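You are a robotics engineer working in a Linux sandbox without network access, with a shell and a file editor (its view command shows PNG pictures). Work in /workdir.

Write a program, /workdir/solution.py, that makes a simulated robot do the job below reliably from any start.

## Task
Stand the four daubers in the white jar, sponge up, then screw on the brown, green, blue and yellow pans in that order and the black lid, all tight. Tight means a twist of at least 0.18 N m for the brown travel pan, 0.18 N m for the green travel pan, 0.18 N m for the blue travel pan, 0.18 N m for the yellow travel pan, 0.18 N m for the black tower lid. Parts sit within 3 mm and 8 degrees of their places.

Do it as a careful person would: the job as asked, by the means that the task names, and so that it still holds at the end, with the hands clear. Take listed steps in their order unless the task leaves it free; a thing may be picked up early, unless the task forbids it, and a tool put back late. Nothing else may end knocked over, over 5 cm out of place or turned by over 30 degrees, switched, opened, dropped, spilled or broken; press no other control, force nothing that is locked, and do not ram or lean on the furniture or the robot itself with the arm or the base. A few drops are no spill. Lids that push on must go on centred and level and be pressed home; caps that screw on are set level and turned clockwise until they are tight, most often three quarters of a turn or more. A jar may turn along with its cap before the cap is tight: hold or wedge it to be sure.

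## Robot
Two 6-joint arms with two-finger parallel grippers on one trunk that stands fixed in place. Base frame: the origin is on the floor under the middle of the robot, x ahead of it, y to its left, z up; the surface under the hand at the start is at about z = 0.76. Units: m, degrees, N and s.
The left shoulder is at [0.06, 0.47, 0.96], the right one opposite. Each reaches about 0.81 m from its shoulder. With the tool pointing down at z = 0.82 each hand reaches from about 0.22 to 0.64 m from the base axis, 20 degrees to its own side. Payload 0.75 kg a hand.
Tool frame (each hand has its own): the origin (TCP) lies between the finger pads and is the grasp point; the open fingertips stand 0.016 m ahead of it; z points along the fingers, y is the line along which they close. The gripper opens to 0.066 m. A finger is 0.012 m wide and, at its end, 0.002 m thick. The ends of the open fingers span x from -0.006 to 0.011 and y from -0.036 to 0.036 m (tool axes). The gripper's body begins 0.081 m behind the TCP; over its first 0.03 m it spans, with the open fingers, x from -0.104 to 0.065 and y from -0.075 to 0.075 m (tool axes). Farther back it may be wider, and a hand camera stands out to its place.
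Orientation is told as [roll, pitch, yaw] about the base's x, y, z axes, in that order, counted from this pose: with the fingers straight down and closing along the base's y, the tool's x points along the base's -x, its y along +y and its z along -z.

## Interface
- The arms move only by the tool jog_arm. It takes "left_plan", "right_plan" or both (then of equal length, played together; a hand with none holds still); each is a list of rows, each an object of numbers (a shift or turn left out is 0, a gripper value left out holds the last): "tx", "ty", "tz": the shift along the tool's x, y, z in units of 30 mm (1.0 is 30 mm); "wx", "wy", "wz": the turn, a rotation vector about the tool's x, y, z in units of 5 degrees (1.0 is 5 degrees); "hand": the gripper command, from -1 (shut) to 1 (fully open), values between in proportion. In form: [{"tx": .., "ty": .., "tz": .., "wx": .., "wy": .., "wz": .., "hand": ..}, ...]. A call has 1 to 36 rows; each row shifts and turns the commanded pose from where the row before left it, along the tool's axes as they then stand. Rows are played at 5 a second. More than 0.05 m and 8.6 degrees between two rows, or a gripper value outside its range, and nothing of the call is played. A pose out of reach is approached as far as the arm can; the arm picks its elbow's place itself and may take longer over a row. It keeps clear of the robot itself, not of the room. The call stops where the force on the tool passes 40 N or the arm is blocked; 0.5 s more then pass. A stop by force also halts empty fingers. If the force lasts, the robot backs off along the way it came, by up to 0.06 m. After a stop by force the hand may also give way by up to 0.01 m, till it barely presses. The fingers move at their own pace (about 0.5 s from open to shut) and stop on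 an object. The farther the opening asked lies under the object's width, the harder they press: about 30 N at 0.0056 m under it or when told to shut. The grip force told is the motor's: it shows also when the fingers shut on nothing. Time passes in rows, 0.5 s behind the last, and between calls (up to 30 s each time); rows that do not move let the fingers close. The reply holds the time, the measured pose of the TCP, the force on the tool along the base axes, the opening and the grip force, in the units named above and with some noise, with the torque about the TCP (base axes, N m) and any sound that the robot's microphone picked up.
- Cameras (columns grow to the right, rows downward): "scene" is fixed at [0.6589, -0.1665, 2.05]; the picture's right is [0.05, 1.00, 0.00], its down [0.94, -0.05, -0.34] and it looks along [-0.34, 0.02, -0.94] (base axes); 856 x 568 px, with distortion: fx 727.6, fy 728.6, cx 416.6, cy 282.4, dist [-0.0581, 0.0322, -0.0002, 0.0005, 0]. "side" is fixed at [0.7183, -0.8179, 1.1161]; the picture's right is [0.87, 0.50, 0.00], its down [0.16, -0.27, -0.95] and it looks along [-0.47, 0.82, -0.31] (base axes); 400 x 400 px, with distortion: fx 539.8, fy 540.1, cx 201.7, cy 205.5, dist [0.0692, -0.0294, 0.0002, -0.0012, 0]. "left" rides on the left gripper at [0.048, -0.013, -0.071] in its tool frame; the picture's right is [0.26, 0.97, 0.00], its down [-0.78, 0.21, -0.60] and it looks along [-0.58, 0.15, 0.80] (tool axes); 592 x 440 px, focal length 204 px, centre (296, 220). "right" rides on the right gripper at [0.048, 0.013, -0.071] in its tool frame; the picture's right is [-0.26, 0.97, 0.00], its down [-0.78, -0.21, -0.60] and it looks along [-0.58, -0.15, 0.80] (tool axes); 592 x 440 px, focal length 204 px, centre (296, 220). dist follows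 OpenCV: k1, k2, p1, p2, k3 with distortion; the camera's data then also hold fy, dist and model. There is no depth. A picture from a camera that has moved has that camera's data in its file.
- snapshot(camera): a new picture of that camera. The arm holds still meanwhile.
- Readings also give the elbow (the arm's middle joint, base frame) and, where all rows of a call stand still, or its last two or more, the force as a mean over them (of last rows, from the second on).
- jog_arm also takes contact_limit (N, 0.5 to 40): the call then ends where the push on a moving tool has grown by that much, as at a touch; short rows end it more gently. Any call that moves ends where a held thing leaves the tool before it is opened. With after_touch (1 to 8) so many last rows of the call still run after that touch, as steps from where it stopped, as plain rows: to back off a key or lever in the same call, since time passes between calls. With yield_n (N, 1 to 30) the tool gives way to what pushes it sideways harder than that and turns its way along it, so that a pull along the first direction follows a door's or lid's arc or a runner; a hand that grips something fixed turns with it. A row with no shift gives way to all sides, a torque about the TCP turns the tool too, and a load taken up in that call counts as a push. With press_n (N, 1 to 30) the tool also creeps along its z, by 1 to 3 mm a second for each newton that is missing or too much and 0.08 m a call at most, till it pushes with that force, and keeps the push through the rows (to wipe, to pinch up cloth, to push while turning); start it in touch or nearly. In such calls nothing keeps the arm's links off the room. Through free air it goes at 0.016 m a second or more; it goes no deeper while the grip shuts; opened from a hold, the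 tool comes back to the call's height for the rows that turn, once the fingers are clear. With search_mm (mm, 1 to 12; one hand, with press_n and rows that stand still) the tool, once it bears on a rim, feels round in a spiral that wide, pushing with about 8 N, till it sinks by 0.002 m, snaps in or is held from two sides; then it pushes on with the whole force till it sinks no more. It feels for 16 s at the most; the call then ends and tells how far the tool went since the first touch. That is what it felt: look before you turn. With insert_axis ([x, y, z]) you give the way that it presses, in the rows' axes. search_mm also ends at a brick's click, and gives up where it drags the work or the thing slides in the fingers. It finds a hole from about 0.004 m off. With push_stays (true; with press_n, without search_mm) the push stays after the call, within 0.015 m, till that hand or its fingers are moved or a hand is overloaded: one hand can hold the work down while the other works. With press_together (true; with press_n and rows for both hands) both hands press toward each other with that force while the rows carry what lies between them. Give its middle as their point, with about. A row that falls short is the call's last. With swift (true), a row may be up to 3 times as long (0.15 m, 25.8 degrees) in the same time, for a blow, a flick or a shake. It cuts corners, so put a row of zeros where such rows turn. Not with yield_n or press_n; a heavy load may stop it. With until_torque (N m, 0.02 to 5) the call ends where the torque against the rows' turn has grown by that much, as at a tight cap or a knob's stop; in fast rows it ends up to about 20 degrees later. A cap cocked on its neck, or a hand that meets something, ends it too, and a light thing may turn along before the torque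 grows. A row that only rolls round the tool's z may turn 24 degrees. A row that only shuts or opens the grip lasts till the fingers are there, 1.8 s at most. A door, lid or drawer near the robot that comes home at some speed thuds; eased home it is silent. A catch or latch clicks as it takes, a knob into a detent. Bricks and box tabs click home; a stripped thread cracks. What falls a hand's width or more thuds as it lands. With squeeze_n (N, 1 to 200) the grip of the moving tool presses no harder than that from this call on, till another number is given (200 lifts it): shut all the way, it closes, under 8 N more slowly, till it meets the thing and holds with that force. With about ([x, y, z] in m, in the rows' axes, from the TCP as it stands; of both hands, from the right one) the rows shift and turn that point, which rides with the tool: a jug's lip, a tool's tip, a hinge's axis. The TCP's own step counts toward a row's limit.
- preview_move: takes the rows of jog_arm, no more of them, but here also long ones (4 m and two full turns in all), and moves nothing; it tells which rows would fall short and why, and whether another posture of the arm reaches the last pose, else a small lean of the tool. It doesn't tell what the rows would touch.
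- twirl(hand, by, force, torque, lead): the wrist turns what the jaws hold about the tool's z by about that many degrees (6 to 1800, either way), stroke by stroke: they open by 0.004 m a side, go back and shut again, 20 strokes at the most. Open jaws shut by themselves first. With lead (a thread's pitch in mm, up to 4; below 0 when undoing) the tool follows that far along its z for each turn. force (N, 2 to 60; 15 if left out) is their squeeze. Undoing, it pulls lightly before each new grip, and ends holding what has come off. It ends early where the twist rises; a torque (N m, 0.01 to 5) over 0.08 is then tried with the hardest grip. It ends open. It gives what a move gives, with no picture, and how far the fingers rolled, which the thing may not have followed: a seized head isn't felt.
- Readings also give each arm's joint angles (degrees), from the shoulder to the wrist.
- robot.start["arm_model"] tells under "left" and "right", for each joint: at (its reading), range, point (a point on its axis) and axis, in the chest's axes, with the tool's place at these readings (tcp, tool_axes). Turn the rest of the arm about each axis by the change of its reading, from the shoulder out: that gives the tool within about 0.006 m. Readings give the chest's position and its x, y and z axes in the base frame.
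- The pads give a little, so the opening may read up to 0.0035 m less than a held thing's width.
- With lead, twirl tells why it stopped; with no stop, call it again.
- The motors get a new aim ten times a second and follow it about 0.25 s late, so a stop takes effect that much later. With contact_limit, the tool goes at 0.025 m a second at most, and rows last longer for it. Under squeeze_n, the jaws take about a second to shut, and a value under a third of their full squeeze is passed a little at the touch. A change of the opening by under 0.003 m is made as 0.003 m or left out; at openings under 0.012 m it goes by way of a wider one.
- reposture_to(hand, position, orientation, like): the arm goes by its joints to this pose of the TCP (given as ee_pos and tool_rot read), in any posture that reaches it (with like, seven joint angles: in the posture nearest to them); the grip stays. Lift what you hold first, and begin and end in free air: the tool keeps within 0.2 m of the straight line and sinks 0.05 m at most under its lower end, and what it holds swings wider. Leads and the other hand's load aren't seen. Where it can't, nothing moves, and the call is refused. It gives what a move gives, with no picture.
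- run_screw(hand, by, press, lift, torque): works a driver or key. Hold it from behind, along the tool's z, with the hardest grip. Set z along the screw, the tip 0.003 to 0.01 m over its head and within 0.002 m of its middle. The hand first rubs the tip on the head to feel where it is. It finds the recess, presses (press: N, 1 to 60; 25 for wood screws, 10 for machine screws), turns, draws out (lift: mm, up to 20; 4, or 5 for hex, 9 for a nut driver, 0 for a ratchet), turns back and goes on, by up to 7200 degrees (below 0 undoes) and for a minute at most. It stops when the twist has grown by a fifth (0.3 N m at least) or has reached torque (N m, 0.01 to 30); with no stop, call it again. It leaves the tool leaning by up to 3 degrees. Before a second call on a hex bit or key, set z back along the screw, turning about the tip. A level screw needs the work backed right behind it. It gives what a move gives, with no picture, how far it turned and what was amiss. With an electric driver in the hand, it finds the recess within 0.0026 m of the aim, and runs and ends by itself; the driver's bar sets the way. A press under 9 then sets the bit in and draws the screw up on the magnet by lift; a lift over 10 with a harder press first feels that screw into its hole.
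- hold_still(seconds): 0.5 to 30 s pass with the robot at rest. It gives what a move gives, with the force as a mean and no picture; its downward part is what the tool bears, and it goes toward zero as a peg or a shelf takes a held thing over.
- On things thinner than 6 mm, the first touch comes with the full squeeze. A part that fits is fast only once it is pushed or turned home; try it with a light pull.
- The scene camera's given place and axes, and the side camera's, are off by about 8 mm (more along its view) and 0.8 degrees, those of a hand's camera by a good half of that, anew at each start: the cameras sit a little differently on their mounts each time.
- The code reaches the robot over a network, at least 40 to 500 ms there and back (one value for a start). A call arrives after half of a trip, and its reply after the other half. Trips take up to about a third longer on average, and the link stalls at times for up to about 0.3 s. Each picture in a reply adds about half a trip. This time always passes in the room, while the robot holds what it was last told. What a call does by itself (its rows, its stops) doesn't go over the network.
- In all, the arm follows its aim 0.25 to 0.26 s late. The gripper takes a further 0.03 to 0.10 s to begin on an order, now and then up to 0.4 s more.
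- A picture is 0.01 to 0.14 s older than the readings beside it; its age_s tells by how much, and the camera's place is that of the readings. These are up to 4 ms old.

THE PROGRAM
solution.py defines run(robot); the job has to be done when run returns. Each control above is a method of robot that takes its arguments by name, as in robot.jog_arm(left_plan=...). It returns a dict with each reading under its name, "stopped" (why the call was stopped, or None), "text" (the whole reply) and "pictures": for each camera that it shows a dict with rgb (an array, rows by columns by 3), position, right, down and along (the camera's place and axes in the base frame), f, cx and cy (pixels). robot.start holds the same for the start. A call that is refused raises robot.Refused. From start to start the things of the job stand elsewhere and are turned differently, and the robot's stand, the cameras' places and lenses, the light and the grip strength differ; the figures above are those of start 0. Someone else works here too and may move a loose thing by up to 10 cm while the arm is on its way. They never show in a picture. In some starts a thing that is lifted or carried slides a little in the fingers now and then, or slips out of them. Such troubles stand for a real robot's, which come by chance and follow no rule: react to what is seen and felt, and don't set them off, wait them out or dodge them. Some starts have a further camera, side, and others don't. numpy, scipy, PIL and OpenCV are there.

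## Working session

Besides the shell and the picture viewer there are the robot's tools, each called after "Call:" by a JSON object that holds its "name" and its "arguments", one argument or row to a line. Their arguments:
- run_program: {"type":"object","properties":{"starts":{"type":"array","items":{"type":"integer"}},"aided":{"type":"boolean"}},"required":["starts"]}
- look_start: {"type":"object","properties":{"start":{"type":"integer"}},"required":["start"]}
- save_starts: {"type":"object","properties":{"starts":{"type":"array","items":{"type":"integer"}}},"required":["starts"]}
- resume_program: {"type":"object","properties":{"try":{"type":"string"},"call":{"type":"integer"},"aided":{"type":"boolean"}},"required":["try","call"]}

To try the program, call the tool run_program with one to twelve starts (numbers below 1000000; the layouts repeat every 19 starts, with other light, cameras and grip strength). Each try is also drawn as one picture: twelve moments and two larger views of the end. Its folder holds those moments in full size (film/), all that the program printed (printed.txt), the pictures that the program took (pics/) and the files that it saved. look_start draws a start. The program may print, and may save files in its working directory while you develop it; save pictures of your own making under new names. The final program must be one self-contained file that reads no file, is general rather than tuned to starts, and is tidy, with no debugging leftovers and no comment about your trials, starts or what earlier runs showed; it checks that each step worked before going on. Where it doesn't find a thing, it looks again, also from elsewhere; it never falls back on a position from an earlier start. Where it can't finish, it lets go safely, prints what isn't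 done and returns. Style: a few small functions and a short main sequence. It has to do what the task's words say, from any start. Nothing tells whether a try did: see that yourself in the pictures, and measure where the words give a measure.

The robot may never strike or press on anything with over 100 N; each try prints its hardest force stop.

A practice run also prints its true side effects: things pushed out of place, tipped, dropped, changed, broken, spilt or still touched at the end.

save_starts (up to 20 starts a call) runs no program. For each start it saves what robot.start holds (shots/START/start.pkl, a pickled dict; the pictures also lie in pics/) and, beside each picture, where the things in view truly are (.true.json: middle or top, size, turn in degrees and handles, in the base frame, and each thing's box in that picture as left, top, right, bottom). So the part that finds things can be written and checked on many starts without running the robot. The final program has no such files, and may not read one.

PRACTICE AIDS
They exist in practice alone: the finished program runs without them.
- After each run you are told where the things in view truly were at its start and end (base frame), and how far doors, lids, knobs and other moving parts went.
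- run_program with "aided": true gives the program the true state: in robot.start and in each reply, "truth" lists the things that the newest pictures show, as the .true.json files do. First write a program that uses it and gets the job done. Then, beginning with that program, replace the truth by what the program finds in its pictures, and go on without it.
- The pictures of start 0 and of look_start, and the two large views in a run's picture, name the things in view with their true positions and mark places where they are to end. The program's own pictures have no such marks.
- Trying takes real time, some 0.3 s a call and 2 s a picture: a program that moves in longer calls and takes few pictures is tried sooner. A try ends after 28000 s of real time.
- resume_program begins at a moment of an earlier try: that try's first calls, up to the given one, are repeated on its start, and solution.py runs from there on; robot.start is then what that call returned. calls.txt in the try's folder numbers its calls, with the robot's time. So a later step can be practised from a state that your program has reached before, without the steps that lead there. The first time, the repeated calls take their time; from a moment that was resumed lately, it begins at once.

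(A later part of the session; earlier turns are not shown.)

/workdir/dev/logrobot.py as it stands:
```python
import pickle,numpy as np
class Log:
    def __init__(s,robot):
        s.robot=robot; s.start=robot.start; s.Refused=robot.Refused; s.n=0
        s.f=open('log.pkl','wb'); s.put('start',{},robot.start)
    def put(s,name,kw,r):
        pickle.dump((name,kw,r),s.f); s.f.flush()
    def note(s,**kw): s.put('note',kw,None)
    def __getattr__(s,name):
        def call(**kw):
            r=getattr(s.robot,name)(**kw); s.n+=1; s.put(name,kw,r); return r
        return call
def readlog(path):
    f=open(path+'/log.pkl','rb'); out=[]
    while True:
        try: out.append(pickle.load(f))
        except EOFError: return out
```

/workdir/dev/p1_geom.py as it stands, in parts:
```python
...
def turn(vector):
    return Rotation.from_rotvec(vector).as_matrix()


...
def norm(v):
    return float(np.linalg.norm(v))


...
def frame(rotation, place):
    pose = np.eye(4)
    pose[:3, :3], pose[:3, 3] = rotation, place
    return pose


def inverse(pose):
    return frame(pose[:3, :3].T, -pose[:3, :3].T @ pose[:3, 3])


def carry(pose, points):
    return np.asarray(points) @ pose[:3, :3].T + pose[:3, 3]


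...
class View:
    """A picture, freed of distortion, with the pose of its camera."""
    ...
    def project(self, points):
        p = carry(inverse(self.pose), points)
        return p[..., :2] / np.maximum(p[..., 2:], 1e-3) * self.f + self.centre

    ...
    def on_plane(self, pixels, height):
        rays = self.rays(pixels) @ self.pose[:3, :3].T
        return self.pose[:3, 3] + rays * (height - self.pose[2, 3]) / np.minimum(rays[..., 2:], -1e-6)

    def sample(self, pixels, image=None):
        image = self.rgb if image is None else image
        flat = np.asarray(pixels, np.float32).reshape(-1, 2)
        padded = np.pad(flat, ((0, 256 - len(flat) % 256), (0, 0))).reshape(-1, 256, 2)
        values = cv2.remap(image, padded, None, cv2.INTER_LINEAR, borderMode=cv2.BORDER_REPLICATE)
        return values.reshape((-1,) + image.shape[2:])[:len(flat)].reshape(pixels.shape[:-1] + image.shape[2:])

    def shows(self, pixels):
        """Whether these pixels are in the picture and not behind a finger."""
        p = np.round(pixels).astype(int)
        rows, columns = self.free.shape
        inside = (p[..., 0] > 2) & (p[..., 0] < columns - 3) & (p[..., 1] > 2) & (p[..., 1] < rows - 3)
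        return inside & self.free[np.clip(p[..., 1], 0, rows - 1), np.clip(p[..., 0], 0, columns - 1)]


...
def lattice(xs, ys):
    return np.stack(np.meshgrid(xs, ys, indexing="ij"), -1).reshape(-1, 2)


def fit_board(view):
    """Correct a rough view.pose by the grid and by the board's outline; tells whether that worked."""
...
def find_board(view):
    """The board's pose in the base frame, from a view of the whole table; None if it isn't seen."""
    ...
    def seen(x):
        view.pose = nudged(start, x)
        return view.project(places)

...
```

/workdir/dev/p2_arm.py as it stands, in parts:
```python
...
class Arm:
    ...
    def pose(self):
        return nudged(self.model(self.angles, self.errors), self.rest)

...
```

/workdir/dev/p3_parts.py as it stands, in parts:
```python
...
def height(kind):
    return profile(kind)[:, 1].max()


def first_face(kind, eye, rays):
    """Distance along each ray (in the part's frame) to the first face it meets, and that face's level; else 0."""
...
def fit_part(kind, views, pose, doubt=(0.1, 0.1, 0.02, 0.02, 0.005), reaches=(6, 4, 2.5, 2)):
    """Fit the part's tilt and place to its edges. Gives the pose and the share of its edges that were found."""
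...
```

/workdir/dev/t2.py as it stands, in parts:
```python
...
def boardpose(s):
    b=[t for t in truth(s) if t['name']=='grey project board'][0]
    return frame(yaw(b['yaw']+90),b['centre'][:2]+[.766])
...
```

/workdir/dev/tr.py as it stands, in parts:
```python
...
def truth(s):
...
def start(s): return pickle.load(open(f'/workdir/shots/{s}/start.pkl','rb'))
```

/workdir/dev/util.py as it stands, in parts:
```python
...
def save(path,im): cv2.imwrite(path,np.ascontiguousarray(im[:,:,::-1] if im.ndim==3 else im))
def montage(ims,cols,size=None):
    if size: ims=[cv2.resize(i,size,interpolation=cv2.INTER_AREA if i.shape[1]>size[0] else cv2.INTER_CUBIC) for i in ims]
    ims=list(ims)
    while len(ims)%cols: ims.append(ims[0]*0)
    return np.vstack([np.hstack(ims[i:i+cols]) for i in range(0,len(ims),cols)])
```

View /workdir/start0/pics/000_scene.png

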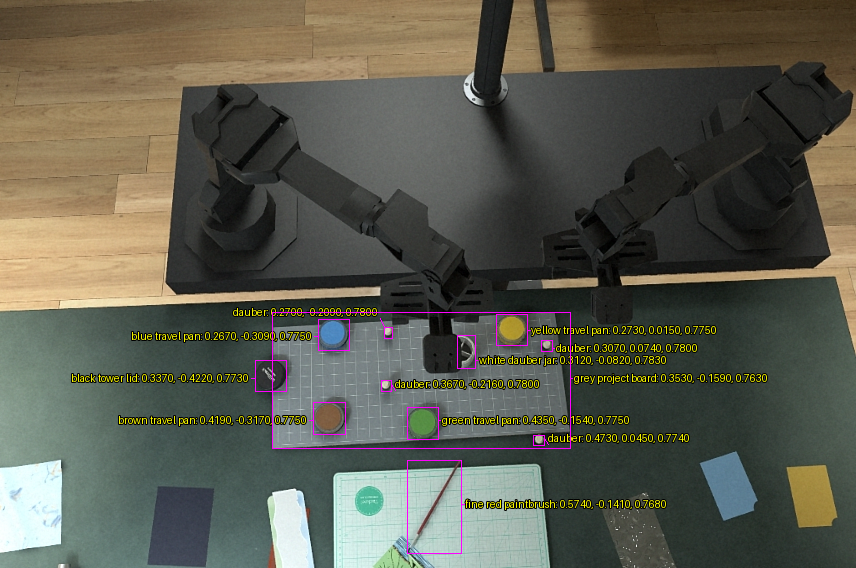

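```bash
cd /workdir; cat dev/t19.py; cat dev/t21.py; cat dev/t17.py; cat dev/t2.py; ls runs; ls shots; cat shots/3/pics/000_scene.true.json | head -80
```

```text
from exp import *; from tr import *
from scipy.spatial import cKDTree
s=start(1); ch={h:Chain(s['arm_model'][h],np.array(s['chest position'])) for h in('left','right')}
print(np.degrees(ch['right'].limits).tolist())
def box(lo,hi,step=.008):
    g=np.meshgrid(*[np.linspace(a,b,int(abs(b-a)/step)+2) for a,b in zip(lo,hi)],indexing='ij'); return np.stack(g,-1).reshape(-1,3)
def cloud(sgn):
    d=box([-.021,-.021,-.023],[.021,.021,0])@turn([0,np.radians(25),0]).T+[-.0825,0,-.105]
    return np.vstack([d,box([-.022,-.075,-.1],[.028,.075,-.07]),box([-.022,-.025,-.2],[.028,.025,-.1]),box([-.07,-.012,-.145],[-.02,.012,-.125]),box([.04,sgn*.001,-.087],[.065,sgn*.026,-.062])]+
      [box([-.02,s*.035,-.07],[.025,s*.06,-.03]) for s in(1,-1)])
CL,CR=cloud(-1),cloud(1)
def pose(p,az,lean,up,tip=.008): return down(*p,az+180*up,-lean if up else lean)@frame(np.eye(3),[-.003,0,-tip])
def ik(h,T):
    sg=1 if h=='left' else -1; best=None
    for roll in (0,2,-2):
        q=ch[h].solve(T,np.r_[np.radians([50,20,70,0,60]),roll])
        if q is None: continue
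        q=(q+np.pi)%(2*np.pi)-np.pi
        if q[4]<0: q[3:]=[q[3]+np.pi,-q[4],q[5]+np.pi]; q=(q+np.pi)%(2*np.pi)-np.pi
        return np.degrees(q).round()
if __name__=='__main__':
  for lh,lt,up in [(45,45,1),(45,40,1),(50,35,1),(55,55,0)]:
    out=[]
    for rel in range(90,271,15):
        A=carry(pose([0,0,.018],0,lh,0),CL); B=carry(pose([0,0,.039],rel,lt,up),CR)
        out.append(cKDTree(A).query(B)[0].min()*1e3)
    print(lh,lt,up,np.round(out),'low',A[:,2].min()*1e3,B[:,2].min()*1e3)
  for site in [(.36,-.05),(.40,-.1),(.33,-.1),(.40,0)]:
    print(site)
    for az in (-50,-70,-90,-110): print('  L',az,ik('left',pose([*site,.784],az,45,0)))
    for az in (50,70,90,110,130,150): print('  R',az,ik('right',pose([*site,.805],az,45,1)))
from exp import *; from tr import *; import t2,time
out={}
for s in list(range(19))+list(range(100,120)):
    d=start(s); v=View(d['pictures']['scene']); t=time.time(); b=find_board(v); B=t2.boardpose(s)
    e=[]
    for th in json.load(open(f'/workdir/shots/{s}/pics/000_scene.true.json'))['things']:
        if 'pan' in th['name'] and 'travel' in th['name']:
            k=th['name'].split()[0]; c=carry(inverse(B),th['centre'])
            p,q=fit_part(k,[v],frame(np.eye(3),c-UP*.0093),(.001,.001,.02,.02,.0001),(4,3,2))
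            if q>.6: e.append(norm(p[:2,3]-c[:2])*1e3)
    print(s,(b-B)[:2,3]*1e3,'%.2f'%v.margin,np.array(e),'%.1f'%(time.time()-t),end=' | ' if s%2==0 else '\n'); out[s]=v.pose
pickle.dump(out,open('/workdir/dev/scene_poses.pkl','wb'))
from t14 import V
from p3_parts import *; from util import *
import p3_parts,time
np.set_printoptions(suppress=True,precision=2,linewidth=200)
def draw(v,kind,pose,half=.036,size=420):
    c=carry(pose,UP*height(kind)/2); m=v.project(c); s=half*v.f/norm(v.pose[:3,3]-c)*1.15; k=size/2/s
    M=np.array([[-k,0,size/2+k*m[0]],[0,-k,size/2+k*m[1]]])
    im=np.clip(cv2.warpAffine(v.rgb,M,(size,size),flags=cv2.INTER_CUBIC)*1.3,0,255).astype(np.uint8)
    P,N=outline(kind,v,pose)
    for p in v.project(carry(pose,P))@M[:,:2].T+M[:,2]: cv2.circle(im,tuple(np.round(p).astype(int)),1,(255,0,0),-1)
    return im
def calibrate(kind,groups,params,apply,prior=1.0):
    # groups: list of [views,pose]
    x=np.array(params,float); x0=x.copy()
    for it in range(6):
        apply(x); R=[];J=[]
        for g in groups:
            g[1],q=fit_part(kind,g[0],frame(np.eye(3),np.r_[g[1][:2,3],0]),(1e-4,1e-4,.02,.02,1e-5),(4,2.5,2))
        rows=[];res=[]
        for gi,(views,pose) in enumerate(groups):
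          for v in views:
            apply(x); P,N=outline(kind,v,pose); px=v.project(carry(pose,P)); ok=v.shows(px); P,N,px=P[ok],N[ok],px[ok]
            if len(P)<10: continue
            f,sl=find_edges(v,tone(v,kind),px,N,3 if it<3 else 2); r=((f-px)*N).sum(1); w=np.minimum(1,sl/3)/np.sqrt(1+(r/(1 if it<3 else .4))**2)
            C=profile(kind)[:,:2]; rad=np.hypot(P[:,0],P[:,1]); d=np.hypot(rad[:,None]-C[:,0],P[:,2:]-C[:,1]); idx=d.argmin(1); isring=d.min(1)<1e-7
            Jr=np.zeros((len(P),len(x)+2*len(groups)))
            for k in range(len(x)):
                y=x.copy(); y[k]+=.01; apply(y); D=(profile(kind)[:,:2]-C)[idx]
                P2=P+np.c_[P[:,:2]/rad[:,None]*D[:,:1],D[:,1]*isring]
                Jr[:,k]=((v.project(carry(pose,P2))-px)*N).sum(1)/.01
            for k in range(2): Jr[:,len(x)+2*gi+k]=((v.project(carry(pose,P)+np.eye(3)[k]*1e-5)-px)*N).sum(1)/.01
            rows.append(Jr*w[:,None]); res.append(r*w)
        A=np.vstack(rows+[np.eye(len(x),len(x)+2*len(groups))*prior]); b=np.concatenate(res+[(x0-x)*prior])
        x=x+np.linalg.lstsq(A,b,rcond=None)[0][:len(x)]
    apply(x); print(kind,x,'rms',np.std(np.concatenate(res)),q); return x
def jar(x): PROFILES['jar']=[(0,0,1),(x[0],x[1],1),(x[0],x[2],1),(x[3],x[2],1),(x[3],x[4],1),(x[5],x[4],.6),(x[5],x[6],-1),(0,x[6],0)]
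def pan(x):
    for k in ('brown','green','blue','yellow'): PROFILES[k]=[(0,0,0),(26.5,0,0),(x[0],x[1],1),(x[0],x[2],0),(26.9,14,0),(24,14,0),(24,x[3],0),(x[4],x[3],1),(0,x[3],0)]
def lid(x): PROFILES['lid']=[(0,0,-1),(x[0],x[1],-1),(x[0],x[2],-1),(x[3],x[4],-1),(0,x[4],0)]
def dau(x): PROFILES['dauber']=[(0,0,-1),(x[0],x[1],-1),(x[0],x[2],1),(x[3],x[2],1),(x[3],x[4],1),(x[5],x[6],1),(0,x[6],0)]
if __name__=='__main__':
    ims=[]
    for kind,vs,c,par,ap in [('jar',V[0:4],(.0068,-.0221),[26.9,.3,29,24.3,34,22.2,5.4],jar),('brown',V[4:8],(-.082,-.153),[26.9,2,12.5,19,22.3],pan),
        ('lid',V[8:12],(.038,-.211),[26.9,.3,12.4,25.5,13.6],lid),('dauber',V[12:16],(.0418,-.131),[7,.2,19,7.5,24,5,28],dau)]:
        g=[[vs,frame(np.eye(3),[*c,0])]]; calibrate(kind,g,par,ap); pose=g[0][1]; print(pose[:3,3]*1e3)
        for v in vs:
            t=time.time(); p,q=fit_part(kind,[v],nudged(pose,np.r_[0.05,0,0,.002,-.001,.001])); print('  ',(p-pose)[:3,3]*1e3,np.degrees(p[:2,2]),round(q,2),round(time.time()-t,2))
        ims+=[draw(v,kind,pose,.02 if kind=='dauber' else .036) for v in vs]
    save('/tmp/a.png',montage(ims,4))
from util import *; from tr import *; from p1_geom import *
import time
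def boardpose(s):
    b=[t for t in truth(s) if t['name']=='grey project board'][0]
    return frame(yaw(b['yaw']+90),b['centre'][:2]+[.766])
if __name__=='__main__':
  ims=[]
  for s in range(19):
    B=boardpose(s); d=start(s)
    for c in ['left','right']:
        v=View(d['pictures'][c]); v.pose=p0=inverse(B)@v.told
        t=time.time(); g=fit_grid(v)
        if g is None: print(s,c,'fail'); continue
        print(s,c,np.round(v.stats,2),'rot',np.round(np.degrees(turn_of(v.pose[:3,:3]@p0[:3,:3].T)),1),'pos',np.round(1000*(v.pose-p0)[:3,3],1),round(time.time()-t,2))
  B=boardpose(1)
  for n in ['007','009','011','052','055','057']:
        v=View(loadpic(f'/workdir/runs/004_start1/pics/{n}_right')); v.pose=p0=inverse(B)@v.told
        g=fit_grid(v)
        print(n,np.round(v.stats,2),'rot',np.round(np.degrees(turn_of(v.pose[:3,:3]@p0[:3,:3].T)),1),'pos',np.round(1000*(v.pose-p0)[:3,3],1))
        im=v.rgb.astype('u1').copy()
        for p,f in zip(*g): im[int(round(p[1])),int(round(p[0]))]=(255,0,0) if f else (0,255,0)
        ims.append(im)
  save('/tmp/a.png',montage(ims,3))
002_start3
003_start1
004_start1
005_start0
005_start12
005_start14
005_start15
005_start2
005_start3
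005_start5
005_start8
006_start1
007_start1
008_start1
009_start1
010_start1
011_start1
012_start1
013_start1
014_start1
015_start0
016_start1
0
1
10
100
101
102
103
104
105
106
107
108
109
11
110
111
112
113
114
115
116
117
118
119
12
13
14
15
16
17
18
2
3
4
5
6
7
8
9
{"time_s": 0.0, "things": [{"name": "white dauber jar", "centre": [0.347, -0.073, 0.783], "size": [0.055, 0.055, 0.034], "yaw": -15.0, "tilt": 0, "foot_top_z": [0.766, 0.8], "box": [415, 310, 446, 344]}, {"name": "dauber", "centre": [0.261, -0.1, 0.767], "size": [0.015, 0.015, 0.028], "yaw": 91.0, "tilt": 90, "foot_top_z": [0.758, 0.776], "box": [372, 311, 389, 325]}, {"name": "dauber", "centre": [0.424, -0.096, 0.78], "size": [0.015, 0.015, 0.028], "yaw": -28.0, "tilt": 0, "foot_top_z": [0.766, 0.794], "box": [459, 355, 468, 365]}, {"name": "dauber", "centre": [0.526, -0.156, 0.774], "size": [0.015, 0.015, 0.028], "yaw": -180.0, "tilt": 0, "foot_top_z": [0.76, 0.788], "box": [495, 416, 506, 425]}, {"name": "dauber", "centre": [0.48, 0.039, 0.78], "size": [0.015, 0.015, 0.028], "yaw": 126.0, "tilt": 0, "foot_top_z": [0.766, 0.794], "box": [523, 302, 533, 313]}, {"name": "brown travel pan", "centre": [0.514, -0.238, 0.774], "size": [0.055, 0.055, 0.019], "yaw": 92.0, "tilt": 10, "foot_top_z": [0.76, 0.788], "box": [455, 444, 488, 479]}, {"name": "green travel pan", "centre": [0.32, 0.146, 0.775], "size": [0.055, 0.055, 0.019], "yaw": -118.0, "tilt": 0, "foot_top_z": [0.766, 0.785], "box": [460, 201, 490, 231]}, {"name": "blue travel pan", "centre": [0.395, -0.18, 0.775], "size": [0.055, 0.055, 0.019], "yaw": 89.0, "tilt": 0, "foot_top_z": [0.766, 0.785], "box": [410, 379, 442, 412]}, {"name": "yellow travel pan", "centre": [0.498, 0.113, 0.775], "size": [0.055, 0.055, 0.019], "yaw": 0.0, "tilt": 0, "foot_top_z":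 [0.766, 0.785], "box": [539, 261, 571, 293]}, {"name": "black tower lid", "centre": [0.438, -0.273, 0.773], "size": [0.055, 0.055, 0.014], "yaw": 71.0, "tilt": 0, "foot_top_z": [0.766, 0.78], "box": [405, 441, 438, 475]}, {"name": "grey project board", "centre": [0.395, -0.033, 0.763], "size": [0.52, 0.22, 0.006], "yaw": -90.0, "tilt": 0, "foot_top_z": [0.76, 0.766], "box": [336, 175, 584, 489]}, {"name": "fine red paintbrush", "centre": [0.624, -0.091, 0.768], "size": [0.178, 0.005, 0.005], "yaw": -33.0, "tilt": 1, "foot_top_z": [0.764, 0.772], "box": [541, 368, 598, 464]}]}
```

```bash
cd /workdir/dev; cat > t22.py <<'E'
from exp import *; from tr import *; import t2
for s in list(range(19))+list(range(100,120)):
    B=t2.boardpose(s); T=truth(s); seen=[]
    out=[]
    for t in T:
        n=t['name']
        if not any(k in n for k in('dauber','pan','lid')): continue
        c=np.array(t['centre'])
        if any(norm(c-x)<.003 for x in seen): continue
        seen.append(c); k='J' if 'jar' in n else 'd' if 'dauber' in n else 'L' if 'lid' in n else n[:2]
        out.append('%s(%d,%d%s%s)'%(k,c[0]*1000,c[1]*1000,'' if t['foot_top_z'][0]>.764 else ' T','' if t['tilt']<3 else ' t%d'%t['tilt']))
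    if s<19 or s in(100,101,114,115): print(s,'B(%d,%d,%d)'%(B[0,3]*1e3,B[1,3]*1e3,np.degrees(np.arctan2(B[1,0],B[0,0]))),*out)
names=set()
for s in list(range(19))+list(range(100,120)):
    B=t2.boardpose(s)
    for t in truth(s):
        names.add(t['name'])
print(names)
E
python3 t22.py
```

```text
0 B(353,-159,1) J(312,-82) d(270,-209) d(473,45 T) d(367,-216) d(307,74) br(419,-317) gr(435,-154) bl(267,-309) ye(273,15) L(337,-422 T t12)
1 B(386,-90,-1) J(393,-112) d(454,-57) d(425,-220) d(329,5) d(524,-56 T) br(302,-242) gr(355,130) bl(485,-145) ye(469,13) L(421,-302)
2 B(348,7,0) J(299,30) d(363,-167) d(376,149) d(478,-72 T) d(368,-41) br(441,-132) gr(311,182) bl(286,-152) ye(475,179 T t8) L(269,-235) L(751,227) oc(751,227 T)
3 B(395,-33,0) J(347,-73) d(261,-100 T t90) d(424,-96) d(526,-156 T) d(480,39) br(514,-238 T t10) gr(320,146) bl(395,-180) ye(498,113) L(438,-273)
4 B(352,-129,5) J(382,-124) d(445,82) d(457,-93) d(414,49) d(373,32) br(283,-350) gr(296,0) bl(257,-125) ye(297,90) L(442,-399 T t8)
5 B(386,-65,-2) J(314,-70) d(338,-216) d(421,176) d(277,-269) d(510,-248 T t90) br(471,-316 T t11) gr(437,-43) bl(423,-182) ye(301,112) L(335,-311)
6 B(352,-35,1) J(381,-93) d(222,-106 T t90) d(341,98) d(426,194) d(426,62) br(457,-272 T t12) gr(364,162) bl(464,-150) ye(270,-40) L(354,-305 T t10)
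7 B(394,-91,-2) J(402,150) d(456,65) d(530,-184 T) d(322,-87) d(432,-225) br(379,-153) gr(444,-77) bl(347,-276) ye(390,65) L(313,-365 T t8)
8 B(413,-20,-2) J(373,142) d(395,-73) d(470,2) d(508,11) d(475,-56) br(506,-174) gr(333,-34) bl(357,-143) ye(470,139) L(357,-242)
9 B(442,-7,-1) J(464,59) d(516,-108) d(385,-60) d(334,-184) d(409,204) br(541,-199) gr(411,-132) bl(437,-244) ye(498,211) L(354,-247)
10 B(375,-43,1) J(457,-41) d(479,129) d(477,-190) d(378,-93) d(298,-161) br(464,-276) gr(293,88) bl(298,-255) ye(472,74) L(375,-161)
11 B(444,-27,-5) J(355,-37) d(452,60) d(357,168) d(412,-38) d(533,-186) br(362,-301 T t8) gr(492,-31) bl(521,-268) ye(465,118) L(374,-200)
12 B(355,-50,0) J(471,96 T t12) d(348,94) d(285,-199) d(453,-279) d(326,-141) br(464,-180) gr(330,168) bl(263,-315 T t9) ye(288,32) L(456,9)
13 B(439,-126,0) J(405,100) d(504,-30) d(451,-175) d(342,-372) d(532,-222) br(391,-135) gr(498,115) bl(552,-341 T t12) ye(400,-20) L(537,-94)
14 B(405,-50,0) J(502,44) d(533,124 T) d(275,-82 T t90) d(275,11 T t90) d(322,-47) br(457,-292) gr(467,176) bl(342,-150) ye(424,30) L(507,-82)
15 B(357,-89,2) J(432,-101) d(326,-273) d(248,46) d(301,8) d(373,-98) br(415,-253) gr(370,-1) bl(267,-264) ye(457,121) L(414,-350 T t12)
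16 B(388,-36,2) J(406,104) d(376,-108) d(399,-194) d(469,-91) d(323,166) br(488,-205) gr(333,90) bl(305,-236) ye(497,164 T t11) L(343,-50) L(801,277) oc(801,277 T)
17 B(341,-19,-4) J(415,-37) d(249,-109) d(267,-65) d(258,194) d(261,-25) br(438,-140) gr(315,181) bl(239,-190) ye(432,141) L(284,-285 T t10)
18 B(332,-27,1) J(376,208) d(259,142) d(244,-73) d(391,144) d(257,-16) br(461,-221 T t8) gr(309,129) bl(300,-143) ye(449,127 T t10) L(359,-53)
100 B(386,-65,-2) J(314,-70) d(338,-216) d(421,176) d(277,-269) d(510,-248 T t90) br(471,-316 T t11) gr(437,-43) bl(423,-183) ye(301,112) L(335,-312)
101 B(352,-35,1) J(381,-93) d(222,-106 T t90) d(341,98) d(426,194) d(426,62) br(457,-272 T t12) gr(364,162) bl(464,-150) ye(270,-40) L(354,-305 T t10)
114 B(353,-159,1) J(312,-82) d(270,-209) d(473,45 T) d(367,-216) d(307,75) br(419,-317) gr(435,-154) bl(267,-309) ye(273,15) L(337,-422 T t12)
115 B(386,-90,-1) J(393,-112) d(454,-57) d(425,-220) d(329,5) d(524,-56 T) br(302,-242) gr(355,130) bl(485,-146) ye(469,13) L(421,-302)
{'landscape card', 'fine red paintbrush', 'cloud stencil pack', 'yellow travel pan', 'white dauber jar', 'ochre pastel pan', 'black tower lid', 'ochre pastel lid', 'glass craft mat', 'empty cellophane sleeve', 'blue travel pan', 'grey project board', 'green travel pan', 'brown travel pan', 'blue card offcut', 'dauber', 'red rubber stamp strip'}
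```

```bash
cd /workdir/dev; cat > t23.py <<'E'
from exp import *; from util import *; from logrobot import readlog
ims=[]
for s in (0,2,3,5,8,12,14,15):
    L=readlog(f'/workdir/runs/005_start{s}')
    pics=[(kw.get('camera'),r) for n,kw,r in L if n=='snapshot']
    print(s,[c for c,_ in pics])
    v=View([r for c,r in pics if c=='scene'][0]['pictures']['scene']); b=find_board(v)
    xs=np.arange(-.19,.22,.001); ys=np.arange(-.34,.34,.001)
    P=np.stack(np.meshgrid(xs,ys,indexing='ij'),-1); P=np.concatenate([P,np.full(P.shape[:2]+(1,),.015)],-1)
    ims.append(np.clip(v.sample(v.project(P)),0,255).astype('u1'))
save('/tmp/a.png',montage(ims,2))
E
python3 t23.py
```

```text
0 ['scene', 'left', 'left', 'left', 'left', 'left', 'left', 'left', 'left', 'left', 'left', 'right', 'right', 'right', 'right', 'right', 'right', 'right', 'right', 'right', 'right']
2 ['scene', 'left', 'left', 'left', 'left', 'left', 'left', 'left', 'left', 'left', 'left', 'right', 'right', 'right', 'right', 'right', 'right', 'right', 'right', 'right', 'right']
3 ['scene', 'left', 'left', 'left', 'left', 'left', 'left', 'left', 'left', 'left', 'left', 'right', 'right', 'right', 'right', 'right', 'right', 'right', 'right', 'right', 'right']
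5 ['scene', 'left', 'left', 'left', 'left', 'left', 'left', 'left', 'left', 'left', 'left', 'right', 'right', 'right', 'right', 'right', 'right', 'right', 'right', 'right', 'right']
8 ['scene', 'left', 'left', 'left', 'left', 'left', 'left', 'left', 'left', 'left', 'left', 'right', 'right', 'right', 'right', 'right', 'right', 'right', 'right', 'right', 'right']
12 ['scene', 'left', 'left', 'left', 'left', 'left', 'left', 'left', 'left', 'left', 'left', 'right', 'right', 'right', 'right', 'right', 'right', 'right', 'right', 'right', 'right']
14 ['scene', 'left', 'left', 'left', 'left', 'left', 'left', 'left', 'left', 'left', 'left', 'right', 'right', 'right', 'right', 'right', 'right', 'right', 'right', 'right', 'right']
15 ['scene', 'left', 'left', 'left', 'left', 'left', 'left', 'left', 'left', 'left', 'left', 'right', 'right', 'right', 'right', 'right', 'right', 'right', 'right', 'right', 'right']
```

View /tmp/a.png

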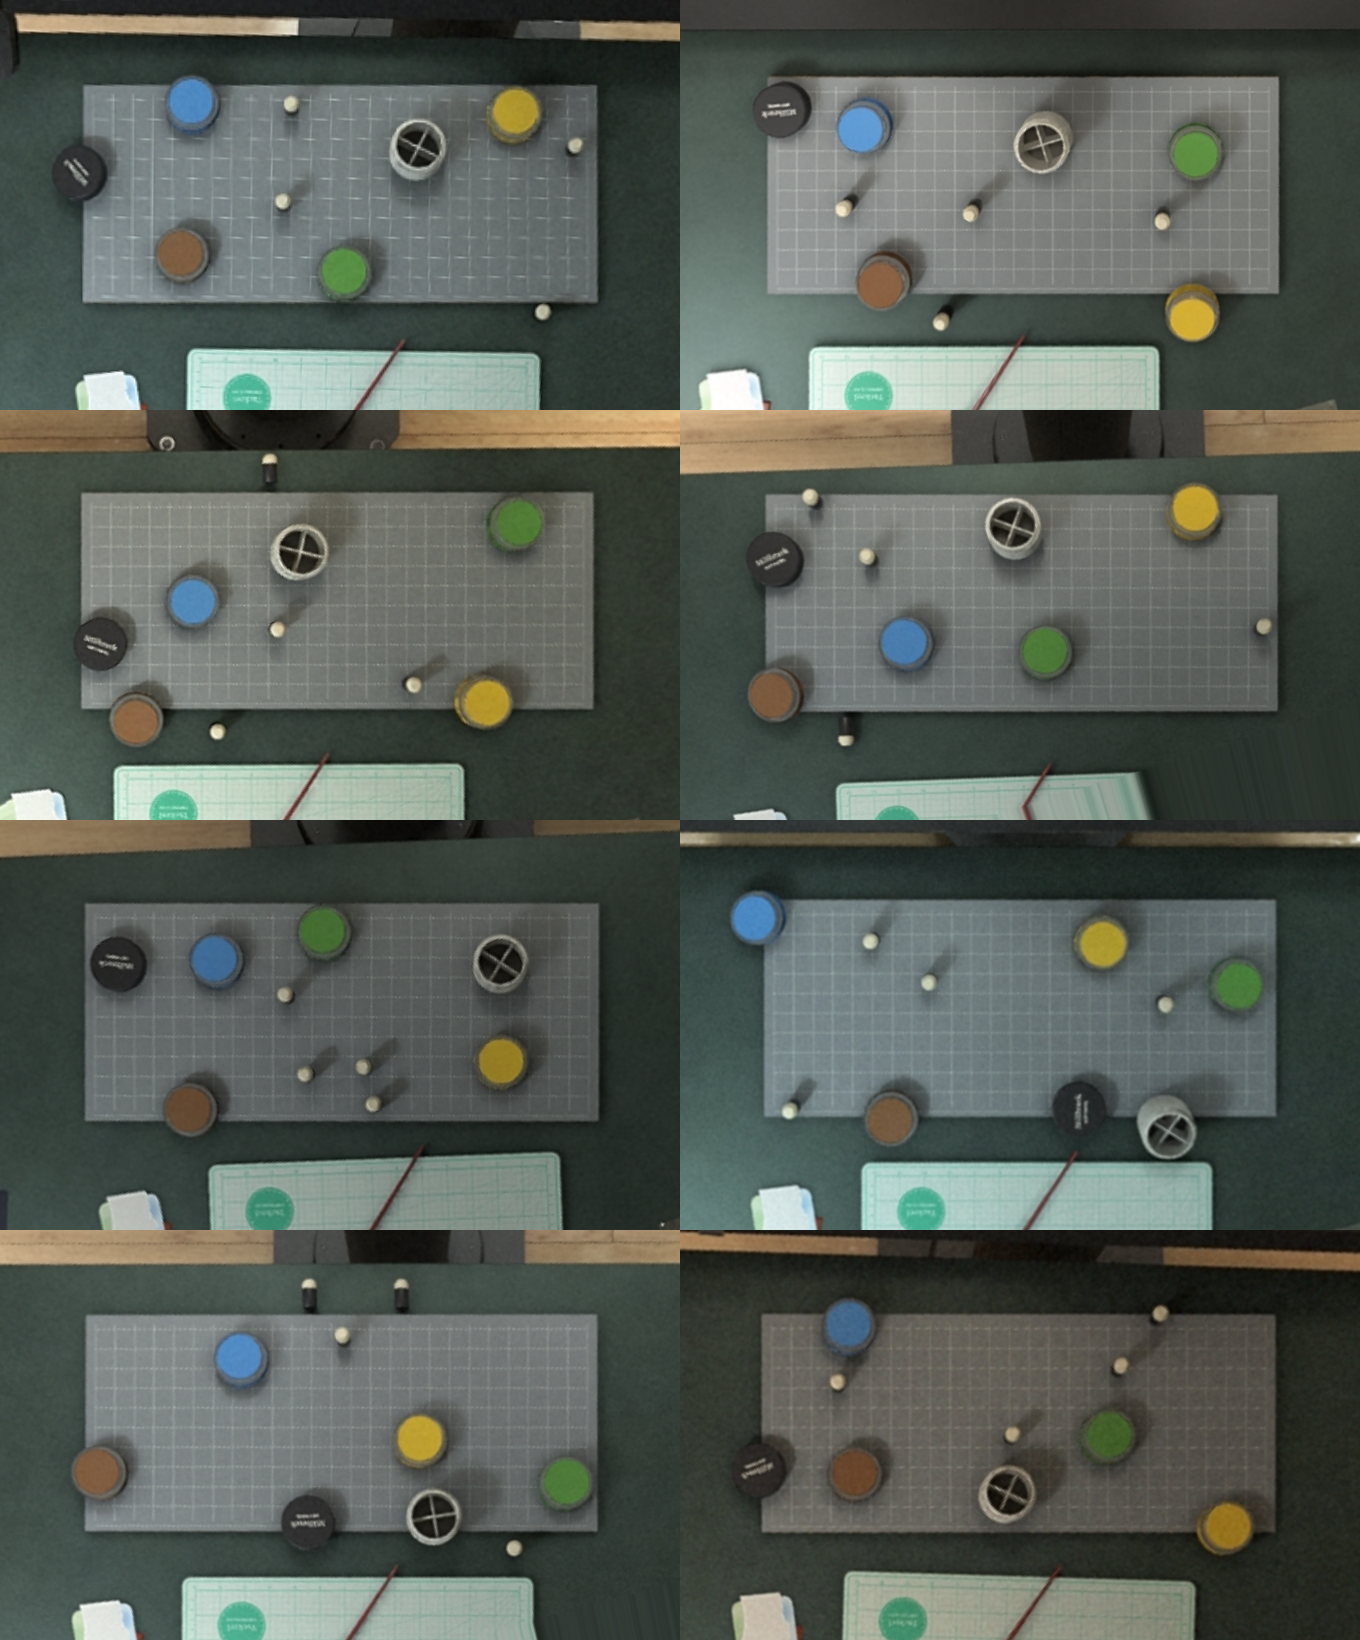

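```bash
cd /workdir/dev; cat > t24.py <<'E'
from exp import *; from tr import *; import t2,pickle
np.set_printoptions(precision=2)
P=pickle.load(open('scene_poses.pkl','rb'))
S={}
for s in list(range(19))+list(range(100,120)):
    d=start(s); B=t2.boardpose(s)
    for cam in ('scene','left','right'):
        v=View(d['pictures'][cam])
        if cam=='scene': v.pose=P[s]
        else:
            v.pose=inverse(B)@v.told
            if not fit_board(v): continue
        px=v.project(np.c_[lattice(np.arange(-.1,.1,.007),np.arange(-.25,.25,.007)),np.zeros(29*72)]); ok=v.shows(px)
        c=v.sample(px[ok]); c=c[c.mean(1)>np.percentile(c.mean(1),35)]; grey=np.median(c,0)
        for th in json.load(open(f'/workdir/shots/{s}/pics/000_{cam}.true.json'))['things']:
            n=th['name']; k='jar' if 'jar' in n else 'dauber' if n=='dauber' else 'lid' if 'tower lid' in n else n.split()[0] if 'travel' in n else None
            if k is None or th['tilt']>3: continue
            c=carry(inverse(B),th['centre'])-UP*height(k)/2
            if not v.shows(v.project(c)): continue
            p,q=fit_part(k,[v],frame(np.eye(3),c),(.001,.001,.02,.02,.0001),(5,3,2))
            if q<.7: continue
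            a=np.linspace(0,6.28,20); r={'jar':.0235,'dauber':.002,'lid':.021}.get(k,.012)
            col=np.median(v.sample(v.project(carry(p,np.c_[r*np.cos(a),r*np.sin(a),0*a+height(k)]))),0)
            L=np.log((col+8)/(grey+8)); S.setdefault((k,cam=='scene'),[]).append(np.r_[L.mean(),L[0]-L[1],L[2]-L[1],col.mean()])
        S.setdefault(('board',cam=='scene'),[]).append(np.r_[grey,0])
for k in sorted(S): x=np.array(S[k]); print(k,len(x),'med',np.median(x,0),'lo',np.percentile(x,2,0),'hi',np.percentile(x,98,0))
E
python3 t24.py
```

```text
('blue', False) 49 med [  0.05  -0.44   0.34 118.03] lo [-0.02 -0.46  0.32 93.43] hi [  0.15  -0.43   0.37 162.54]
('blue', True) 30 med [  0.06  -0.45   0.33 130.54] lo [ -0.02  -0.46   0.28 102.64] hi [  0.14  -0.41   0.36 173.2 ]
('board', False) 78 med [104.48 109.1  106.31   0.  ] lo [84.36 86.24 84.81  0.  ] hi [146.98 150.93 153.97   0.  ]
('board', True) 39 med [114.91 117.83 116.32   0.  ] lo [90.59 93.69 88.46  0.  ] hi [152.04 162.14 166.54   0.  ]
('brown', False) 43 med [-0.3   0.34 -0.33 82.83] lo [-0.37  0.33 -0.34 63.28] hi [ -0.23   0.36  -0.29 109.84]
('brown', True) 24 med [-0.3   0.34 -0.33 91.67] lo [-0.37  0.33 -0.35 72.87] hi [ -0.22   0.36  -0.31 120.64]
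('dauber', False) 220 med [  0.44   0.08  -0.14 166.9 ] lo [-0.19  0.05 -0.18 89.72] hi [  0.6    0.09  -0.09 232.41]
('dauber', True) 138 med [  0.43   0.08  -0.14 183.5 ] lo [  0.25   0.05  -0.17 132.73] hi [  0.57   0.09  -0.08 245.04]
('green', False) 61 med [-0.32 -0.38 -0.68 80.96] lo [-0.48 -0.39 -0.71 53.42] hi [ -0.17  -0.35  -0.65 105.53]
('green', True) 35 med [-0.31 -0.37 -0.69 84.92] lo [-0.51 -0.39 -0.7  64.79] hi [ -0.19  -0.35  -0.66 120.03]
('jar', False) 54 med [  0.34   0.05  -0.04 159.65] lo [  0.12   0.01  -0.07 114.82] hi [  0.51   0.06  -0.01 203.52]
('jar', True) 33 med [  0.3    0.04  -0.05 166.32] lo [  0.13   0.03  -0.07 119.29] hi [  0.43   0.06  -0.03 213.91]
('lid', False) 30 med [-0.7   0.04  0.01 43.71] lo [-1.01  0.01 -0.01 34.49] hi [-0.49  0.07  0.03 70.48]
('lid', True) 20 med [-0.72  0.05  0.01 54.24] lo [-0.91  0.02 -0.02 39.58] hi [-0.43  0.06  0.04 73.34]
('yellow', False) 51 med [ -0.08   0.22  -1.1  114.53] lo [-0.19  0.2  -1.13 85.85] hi [ -0.     0.23  -1.05 148.1 ]
('yellow', True) 30 med [ -0.09   0.21  -1.11 124.09] lo [-0.15  0.19 -1.13 99.22] hi [  0.02   0.23  -1.06 166.3 ]
```

```bash
cd /workdir/dev; cat > p4_find.py <<'E'
from p3_parts import *

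# ---------------------------------------------------------------- finding the parts
# Colours are told against the board's grey: log brightness, log red over green and log blue over green.

COLOURS = {"jar": (0.3, 0.045, -0.045), "dauber": (0.43, 0.08, -0.14), "lid": (-0.8, 0.045, 0.01),
           "brown": (-0.3, 0.34, -0.33), "green": (-0.32, -0.38, -0.68), "blue": (0.05, -0.44, 0.34),
           "yellow": (-0.08, 0.22, -1.1)}
SPREADS = {"jar": (0.15, 0.05, 0.05), "dauber": (0.25, 0.05, 0.05), "lid": (0.25, 0.08, 0.08)}
RINGS = {"jar": (21.5, 25.5, 31, 37), "dauber": (0, 5.5, 9.5, 13), "lid": (0, 25, 31, 38)}
AREA, CELL = np.array([0.21, 0.38]), 0.0015


def at_height(spots, level):
    return np.concatenate([spots, np.full(spots.shape[:-1] + (1,), level)], -1)


def likeness(view, kind):
    """For each pixel, from 0 to 1, how much it has the part's colour."""
    pixels = view.project(at_height(lattice(np.arange(-0.1, 0.1, 0.007), np.arange(-0.25, 0.25, 0.007)), 0))
    board = view.sample(pixels[view.shows(pixels)] if view.shows(pixels).sum() > 20 else pixels)
    grey = np.median(board[board.mean(1) >= np.percentile(board.mean(1), 35)], 0)
    ratio = np.log((cv2.GaussianBlur(view.rgb, (0, 0), 0.8).clip(0) + 8) / (grey + 8))
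    colour = np.stack([ratio.mean(2), ratio[..., 0] - ratio[..., 1], ratio[..., 2] - ratio[..., 1]], 2)
    off = (colour - COLOURS[kind]) / SPREADS.get(kind, (0.35, 0.1, 0.13))
    return np.float32(np.exp(-(off ** 2).sum(2) / 2) * view.free)


def spot_tops(view, kind, level, count):
    """The likeliest places of the part's top at this height, each with a score."""
    xs, ys = (np.arange(-half, half, CELL) for half in AREA)
    spots = at_height(lattice(xs, ys), level).reshape(len(xs), len(ys), 3)
    pixels = view.project(spots)
    image = view.sample(pixels, likeness(view, kind)) * np.float32(view.shows(pixels))
    radius = np.hypot(*np.mgrid[-26:27, -26:27]) * CELL * 1000
    a, b, c, d = RINGS.get(kind, (0, 20, 25, 32))
    inner, outer = (radius >= a) & (radius <= b), (radius >= c) & (radius <= d)
    score = cv2.filter2D(image, -1, np.float32(inner / inner.sum() - outer / outer.sum()))
    peaks = (score == cv2.dilate(score, np.ones((int(b / 1.5) * 2 + 1,) * 2))) & (score > 0.15)
    return sorted(zip(score[peaks], spots[peaks]), key=lambda peak: -peak[0])[:count]


def beyond_board(place):
    return place[:2] - np.clip(place[:2], -BOARD_HALF, BOARD_HALF)


def ground(place):
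    return -BOARD_THICK if beyond_board(place).any() else 0.0


def upright(place):
    return frame(np.eye(3), place)


def resting_poses(kind, view, top):
    """The ways in which the part can rest with its top on the line of sight through this point."""
    pixel = view.project(top)

    def under(rotation, level, along):
        return frame(rotation, view.on_plane(pixel, level + rotation[2, 2] * along) - rotation[:, 2] * along)

    if kind == "dauber":
        poses = [under(np.eye(3), level, 0.025) for level in (0, -BOARD_THICK)]
        poses += [under(yaw(degrees) @ turn([0, np.pi / 2, 0]), ground(top) + 0.007, 0.0235)
                  for degrees in range(0, 360, 10)]
        return poses
    gaps = np.abs(top[:2]) - BOARD_HALF
    gap, outward = gaps.max(), np.eye(3)[gaps.argmax()] * np.sign(top[gaps.argmax()])
    poses = [under(np.eye(3), level, height(kind))
             for level, fits in ((0, gap < 0.006), (-BOARD_THICK, gap > 0.02)) if fits]
    if -0.006 < gap < 0.035:
        tilt = np.arctan2(BOARD_THICK, 0.0265 + max(gap - height(kind) * 0.18, 0))
        poses.append(under(turn(np.cross(UP, outward) * tilt), 0.0265 * np.sin(tilt) - BOARD_THICK, height(kind)))
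    return poses


def best_dauber_pose(view, poses):
    """The pose that best explains the sponge and the dark body."""
    middle = carry(poses[0], UP * 0.02)
    span = np.linspace(-1, 1, 41) * 0.032 * view.f / norm(middle - view.pose[:3, 3])
    pixels = view.project(middle) + lattice(span, span)
    sponge, body = (view.sample(pixels, likeness(view, kind)) - 0.25 for kind in ("dauber", "lid"))
    rays = view.rays(pixels) @ view.pose[:3, :3].T

    def support(pose):
        levels = first_face("dauber", carry(inverse(pose), view.pose[:3, 3]), rays @ pose[:3, :3])[1]
        return sponge[levels > 0].sum() + body[levels < 0].sum()

    return max(poses, key=support)
E
cat > t25.py <<'E'
from exp import *; from p4_find import *; from tr import *; import t2,pickle
from logrobot import readlog
np.set_printoptions(precision=2)
def kindof(n): return 'jar' if 'jar' in n else 'dauber' if n=='dauber' else 'lid' if 'tower lid' in n else n.split()[0] if 'travel' in n else None
def views():
    for s in (0,2,3,5,8,12,14,15):
        L=readlog(f'/workdir/runs/005_start{s}')
        v=View([r for n,kw,r in L if n=='snapshot'][0]['pictures']['scene']); find_board(v); yield s,v,truth(s),True
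    P=pickle.load(open('scene_poses.pkl','rb'))
    for s in list(range(19))+list(range(100,120)):
        if s in (105,109): continue
        v=View(start(s)['pictures']['scene']); v.pose=P[s]; yield s,v,truth(s),False
if __name__=='__main__':
  T={};F={}
  for s,v,tr,parked in views():
    B=t2.boardpose(s)
    for k in COLOURS:
        true=[carry(inverse(B),t['centre']) for t in tr if kindof(t['name'])==k]
        for sc,p in spot_tops(v,k,height(k),8):
            ok=min([norm(p[:2]-c[:2]) for c in true]+[1])<.025
            (T if ok else F).setdefault(k,[]).append((round(float(sc),2),s,parked,tuple((p[:2]*1e3).round().astype(int).tolist())))
  for k in COLOURS:
    print(k,'true',len(T[k]),np.percentile([t[0] for t in T[k]],[0,10,50,100]),'parked',sorted(t[0] for t in T[k] if t[2])[:4]); print('   false',len(F.get(k,[])),sorted(F.get(k,[]))[::-1][:6])
E
time python3 t25.py
```

```text
jar true 45 [0.2  0.3  0.48 0.67] parked [0.27, 0.42, 0.49, 0.5]
   false 13 [(0.28, 112, False, (195, -44)), (0.24, 112, False, (194, -149)), (0.22, 111, False, (209, -209)), (0.19, 18, False, (116, -189)), (0.18, 119, False, (209, 16)), (0.18, 10, False, (209, -8))]
dauber true 179 [0.2  0.61 0.77 0.92] parked [0.51, 0.56, 0.6, 0.64]
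   false 30 [(0.46, 16, False, (-199, -78)), (0.45, 16, False, (-192, 124)), (0.43, 0, True, (-159, -51)), (0.41, 111, False, (-177, -324)), (0.38, 115, False, (-169, -228)), (0.38, 107, False, (-160, -236))]
lid true 44 [0.23 0.34 0.61 0.77] parked [0.43, 0.55, 0.61, 0.63]
   false 291 [(0.59, 101, False, (68, -156)), (0.55, 8, False, (-210, 339)), (0.53, 118, False, (117, -80)), (0.52, 117, False, (20, -173)), (0.51, 116, False, (-210, 243)), (0.51, 103, False, (153, -231))]
brown true 45 [0.47 0.77 0.95 0.98] parked [0.89, 0.94, 0.95, 0.96]
   false 48 [(0.33, 103, False, (-210, 304)), (0.33, 3, True, (-169, 75)), (0.28, 3, True, (-165, -380)), (0.27, 3, True, (-166, -215)), (0.27, 3, False, (-166, -215)), (0.25, 103, False, (-210, 174))]
green true 45 [0.31 0.86 0.92 0.97] parked [0.88, 0.9, 0.91, 0.93]
   false 0 []
blue true 43 [0.24 0.92 0.95 0.98] parked [0.94, 0.94, 0.95, 0.95]
   false 0 []
yellow true 44 [0.33 0.76 0.86 0.94] parked [0.84, 0.84, 0.86, 0.87]
   false 0 []
real	0m29.280s
user	0m27.075s
sys	0m1.920s
```

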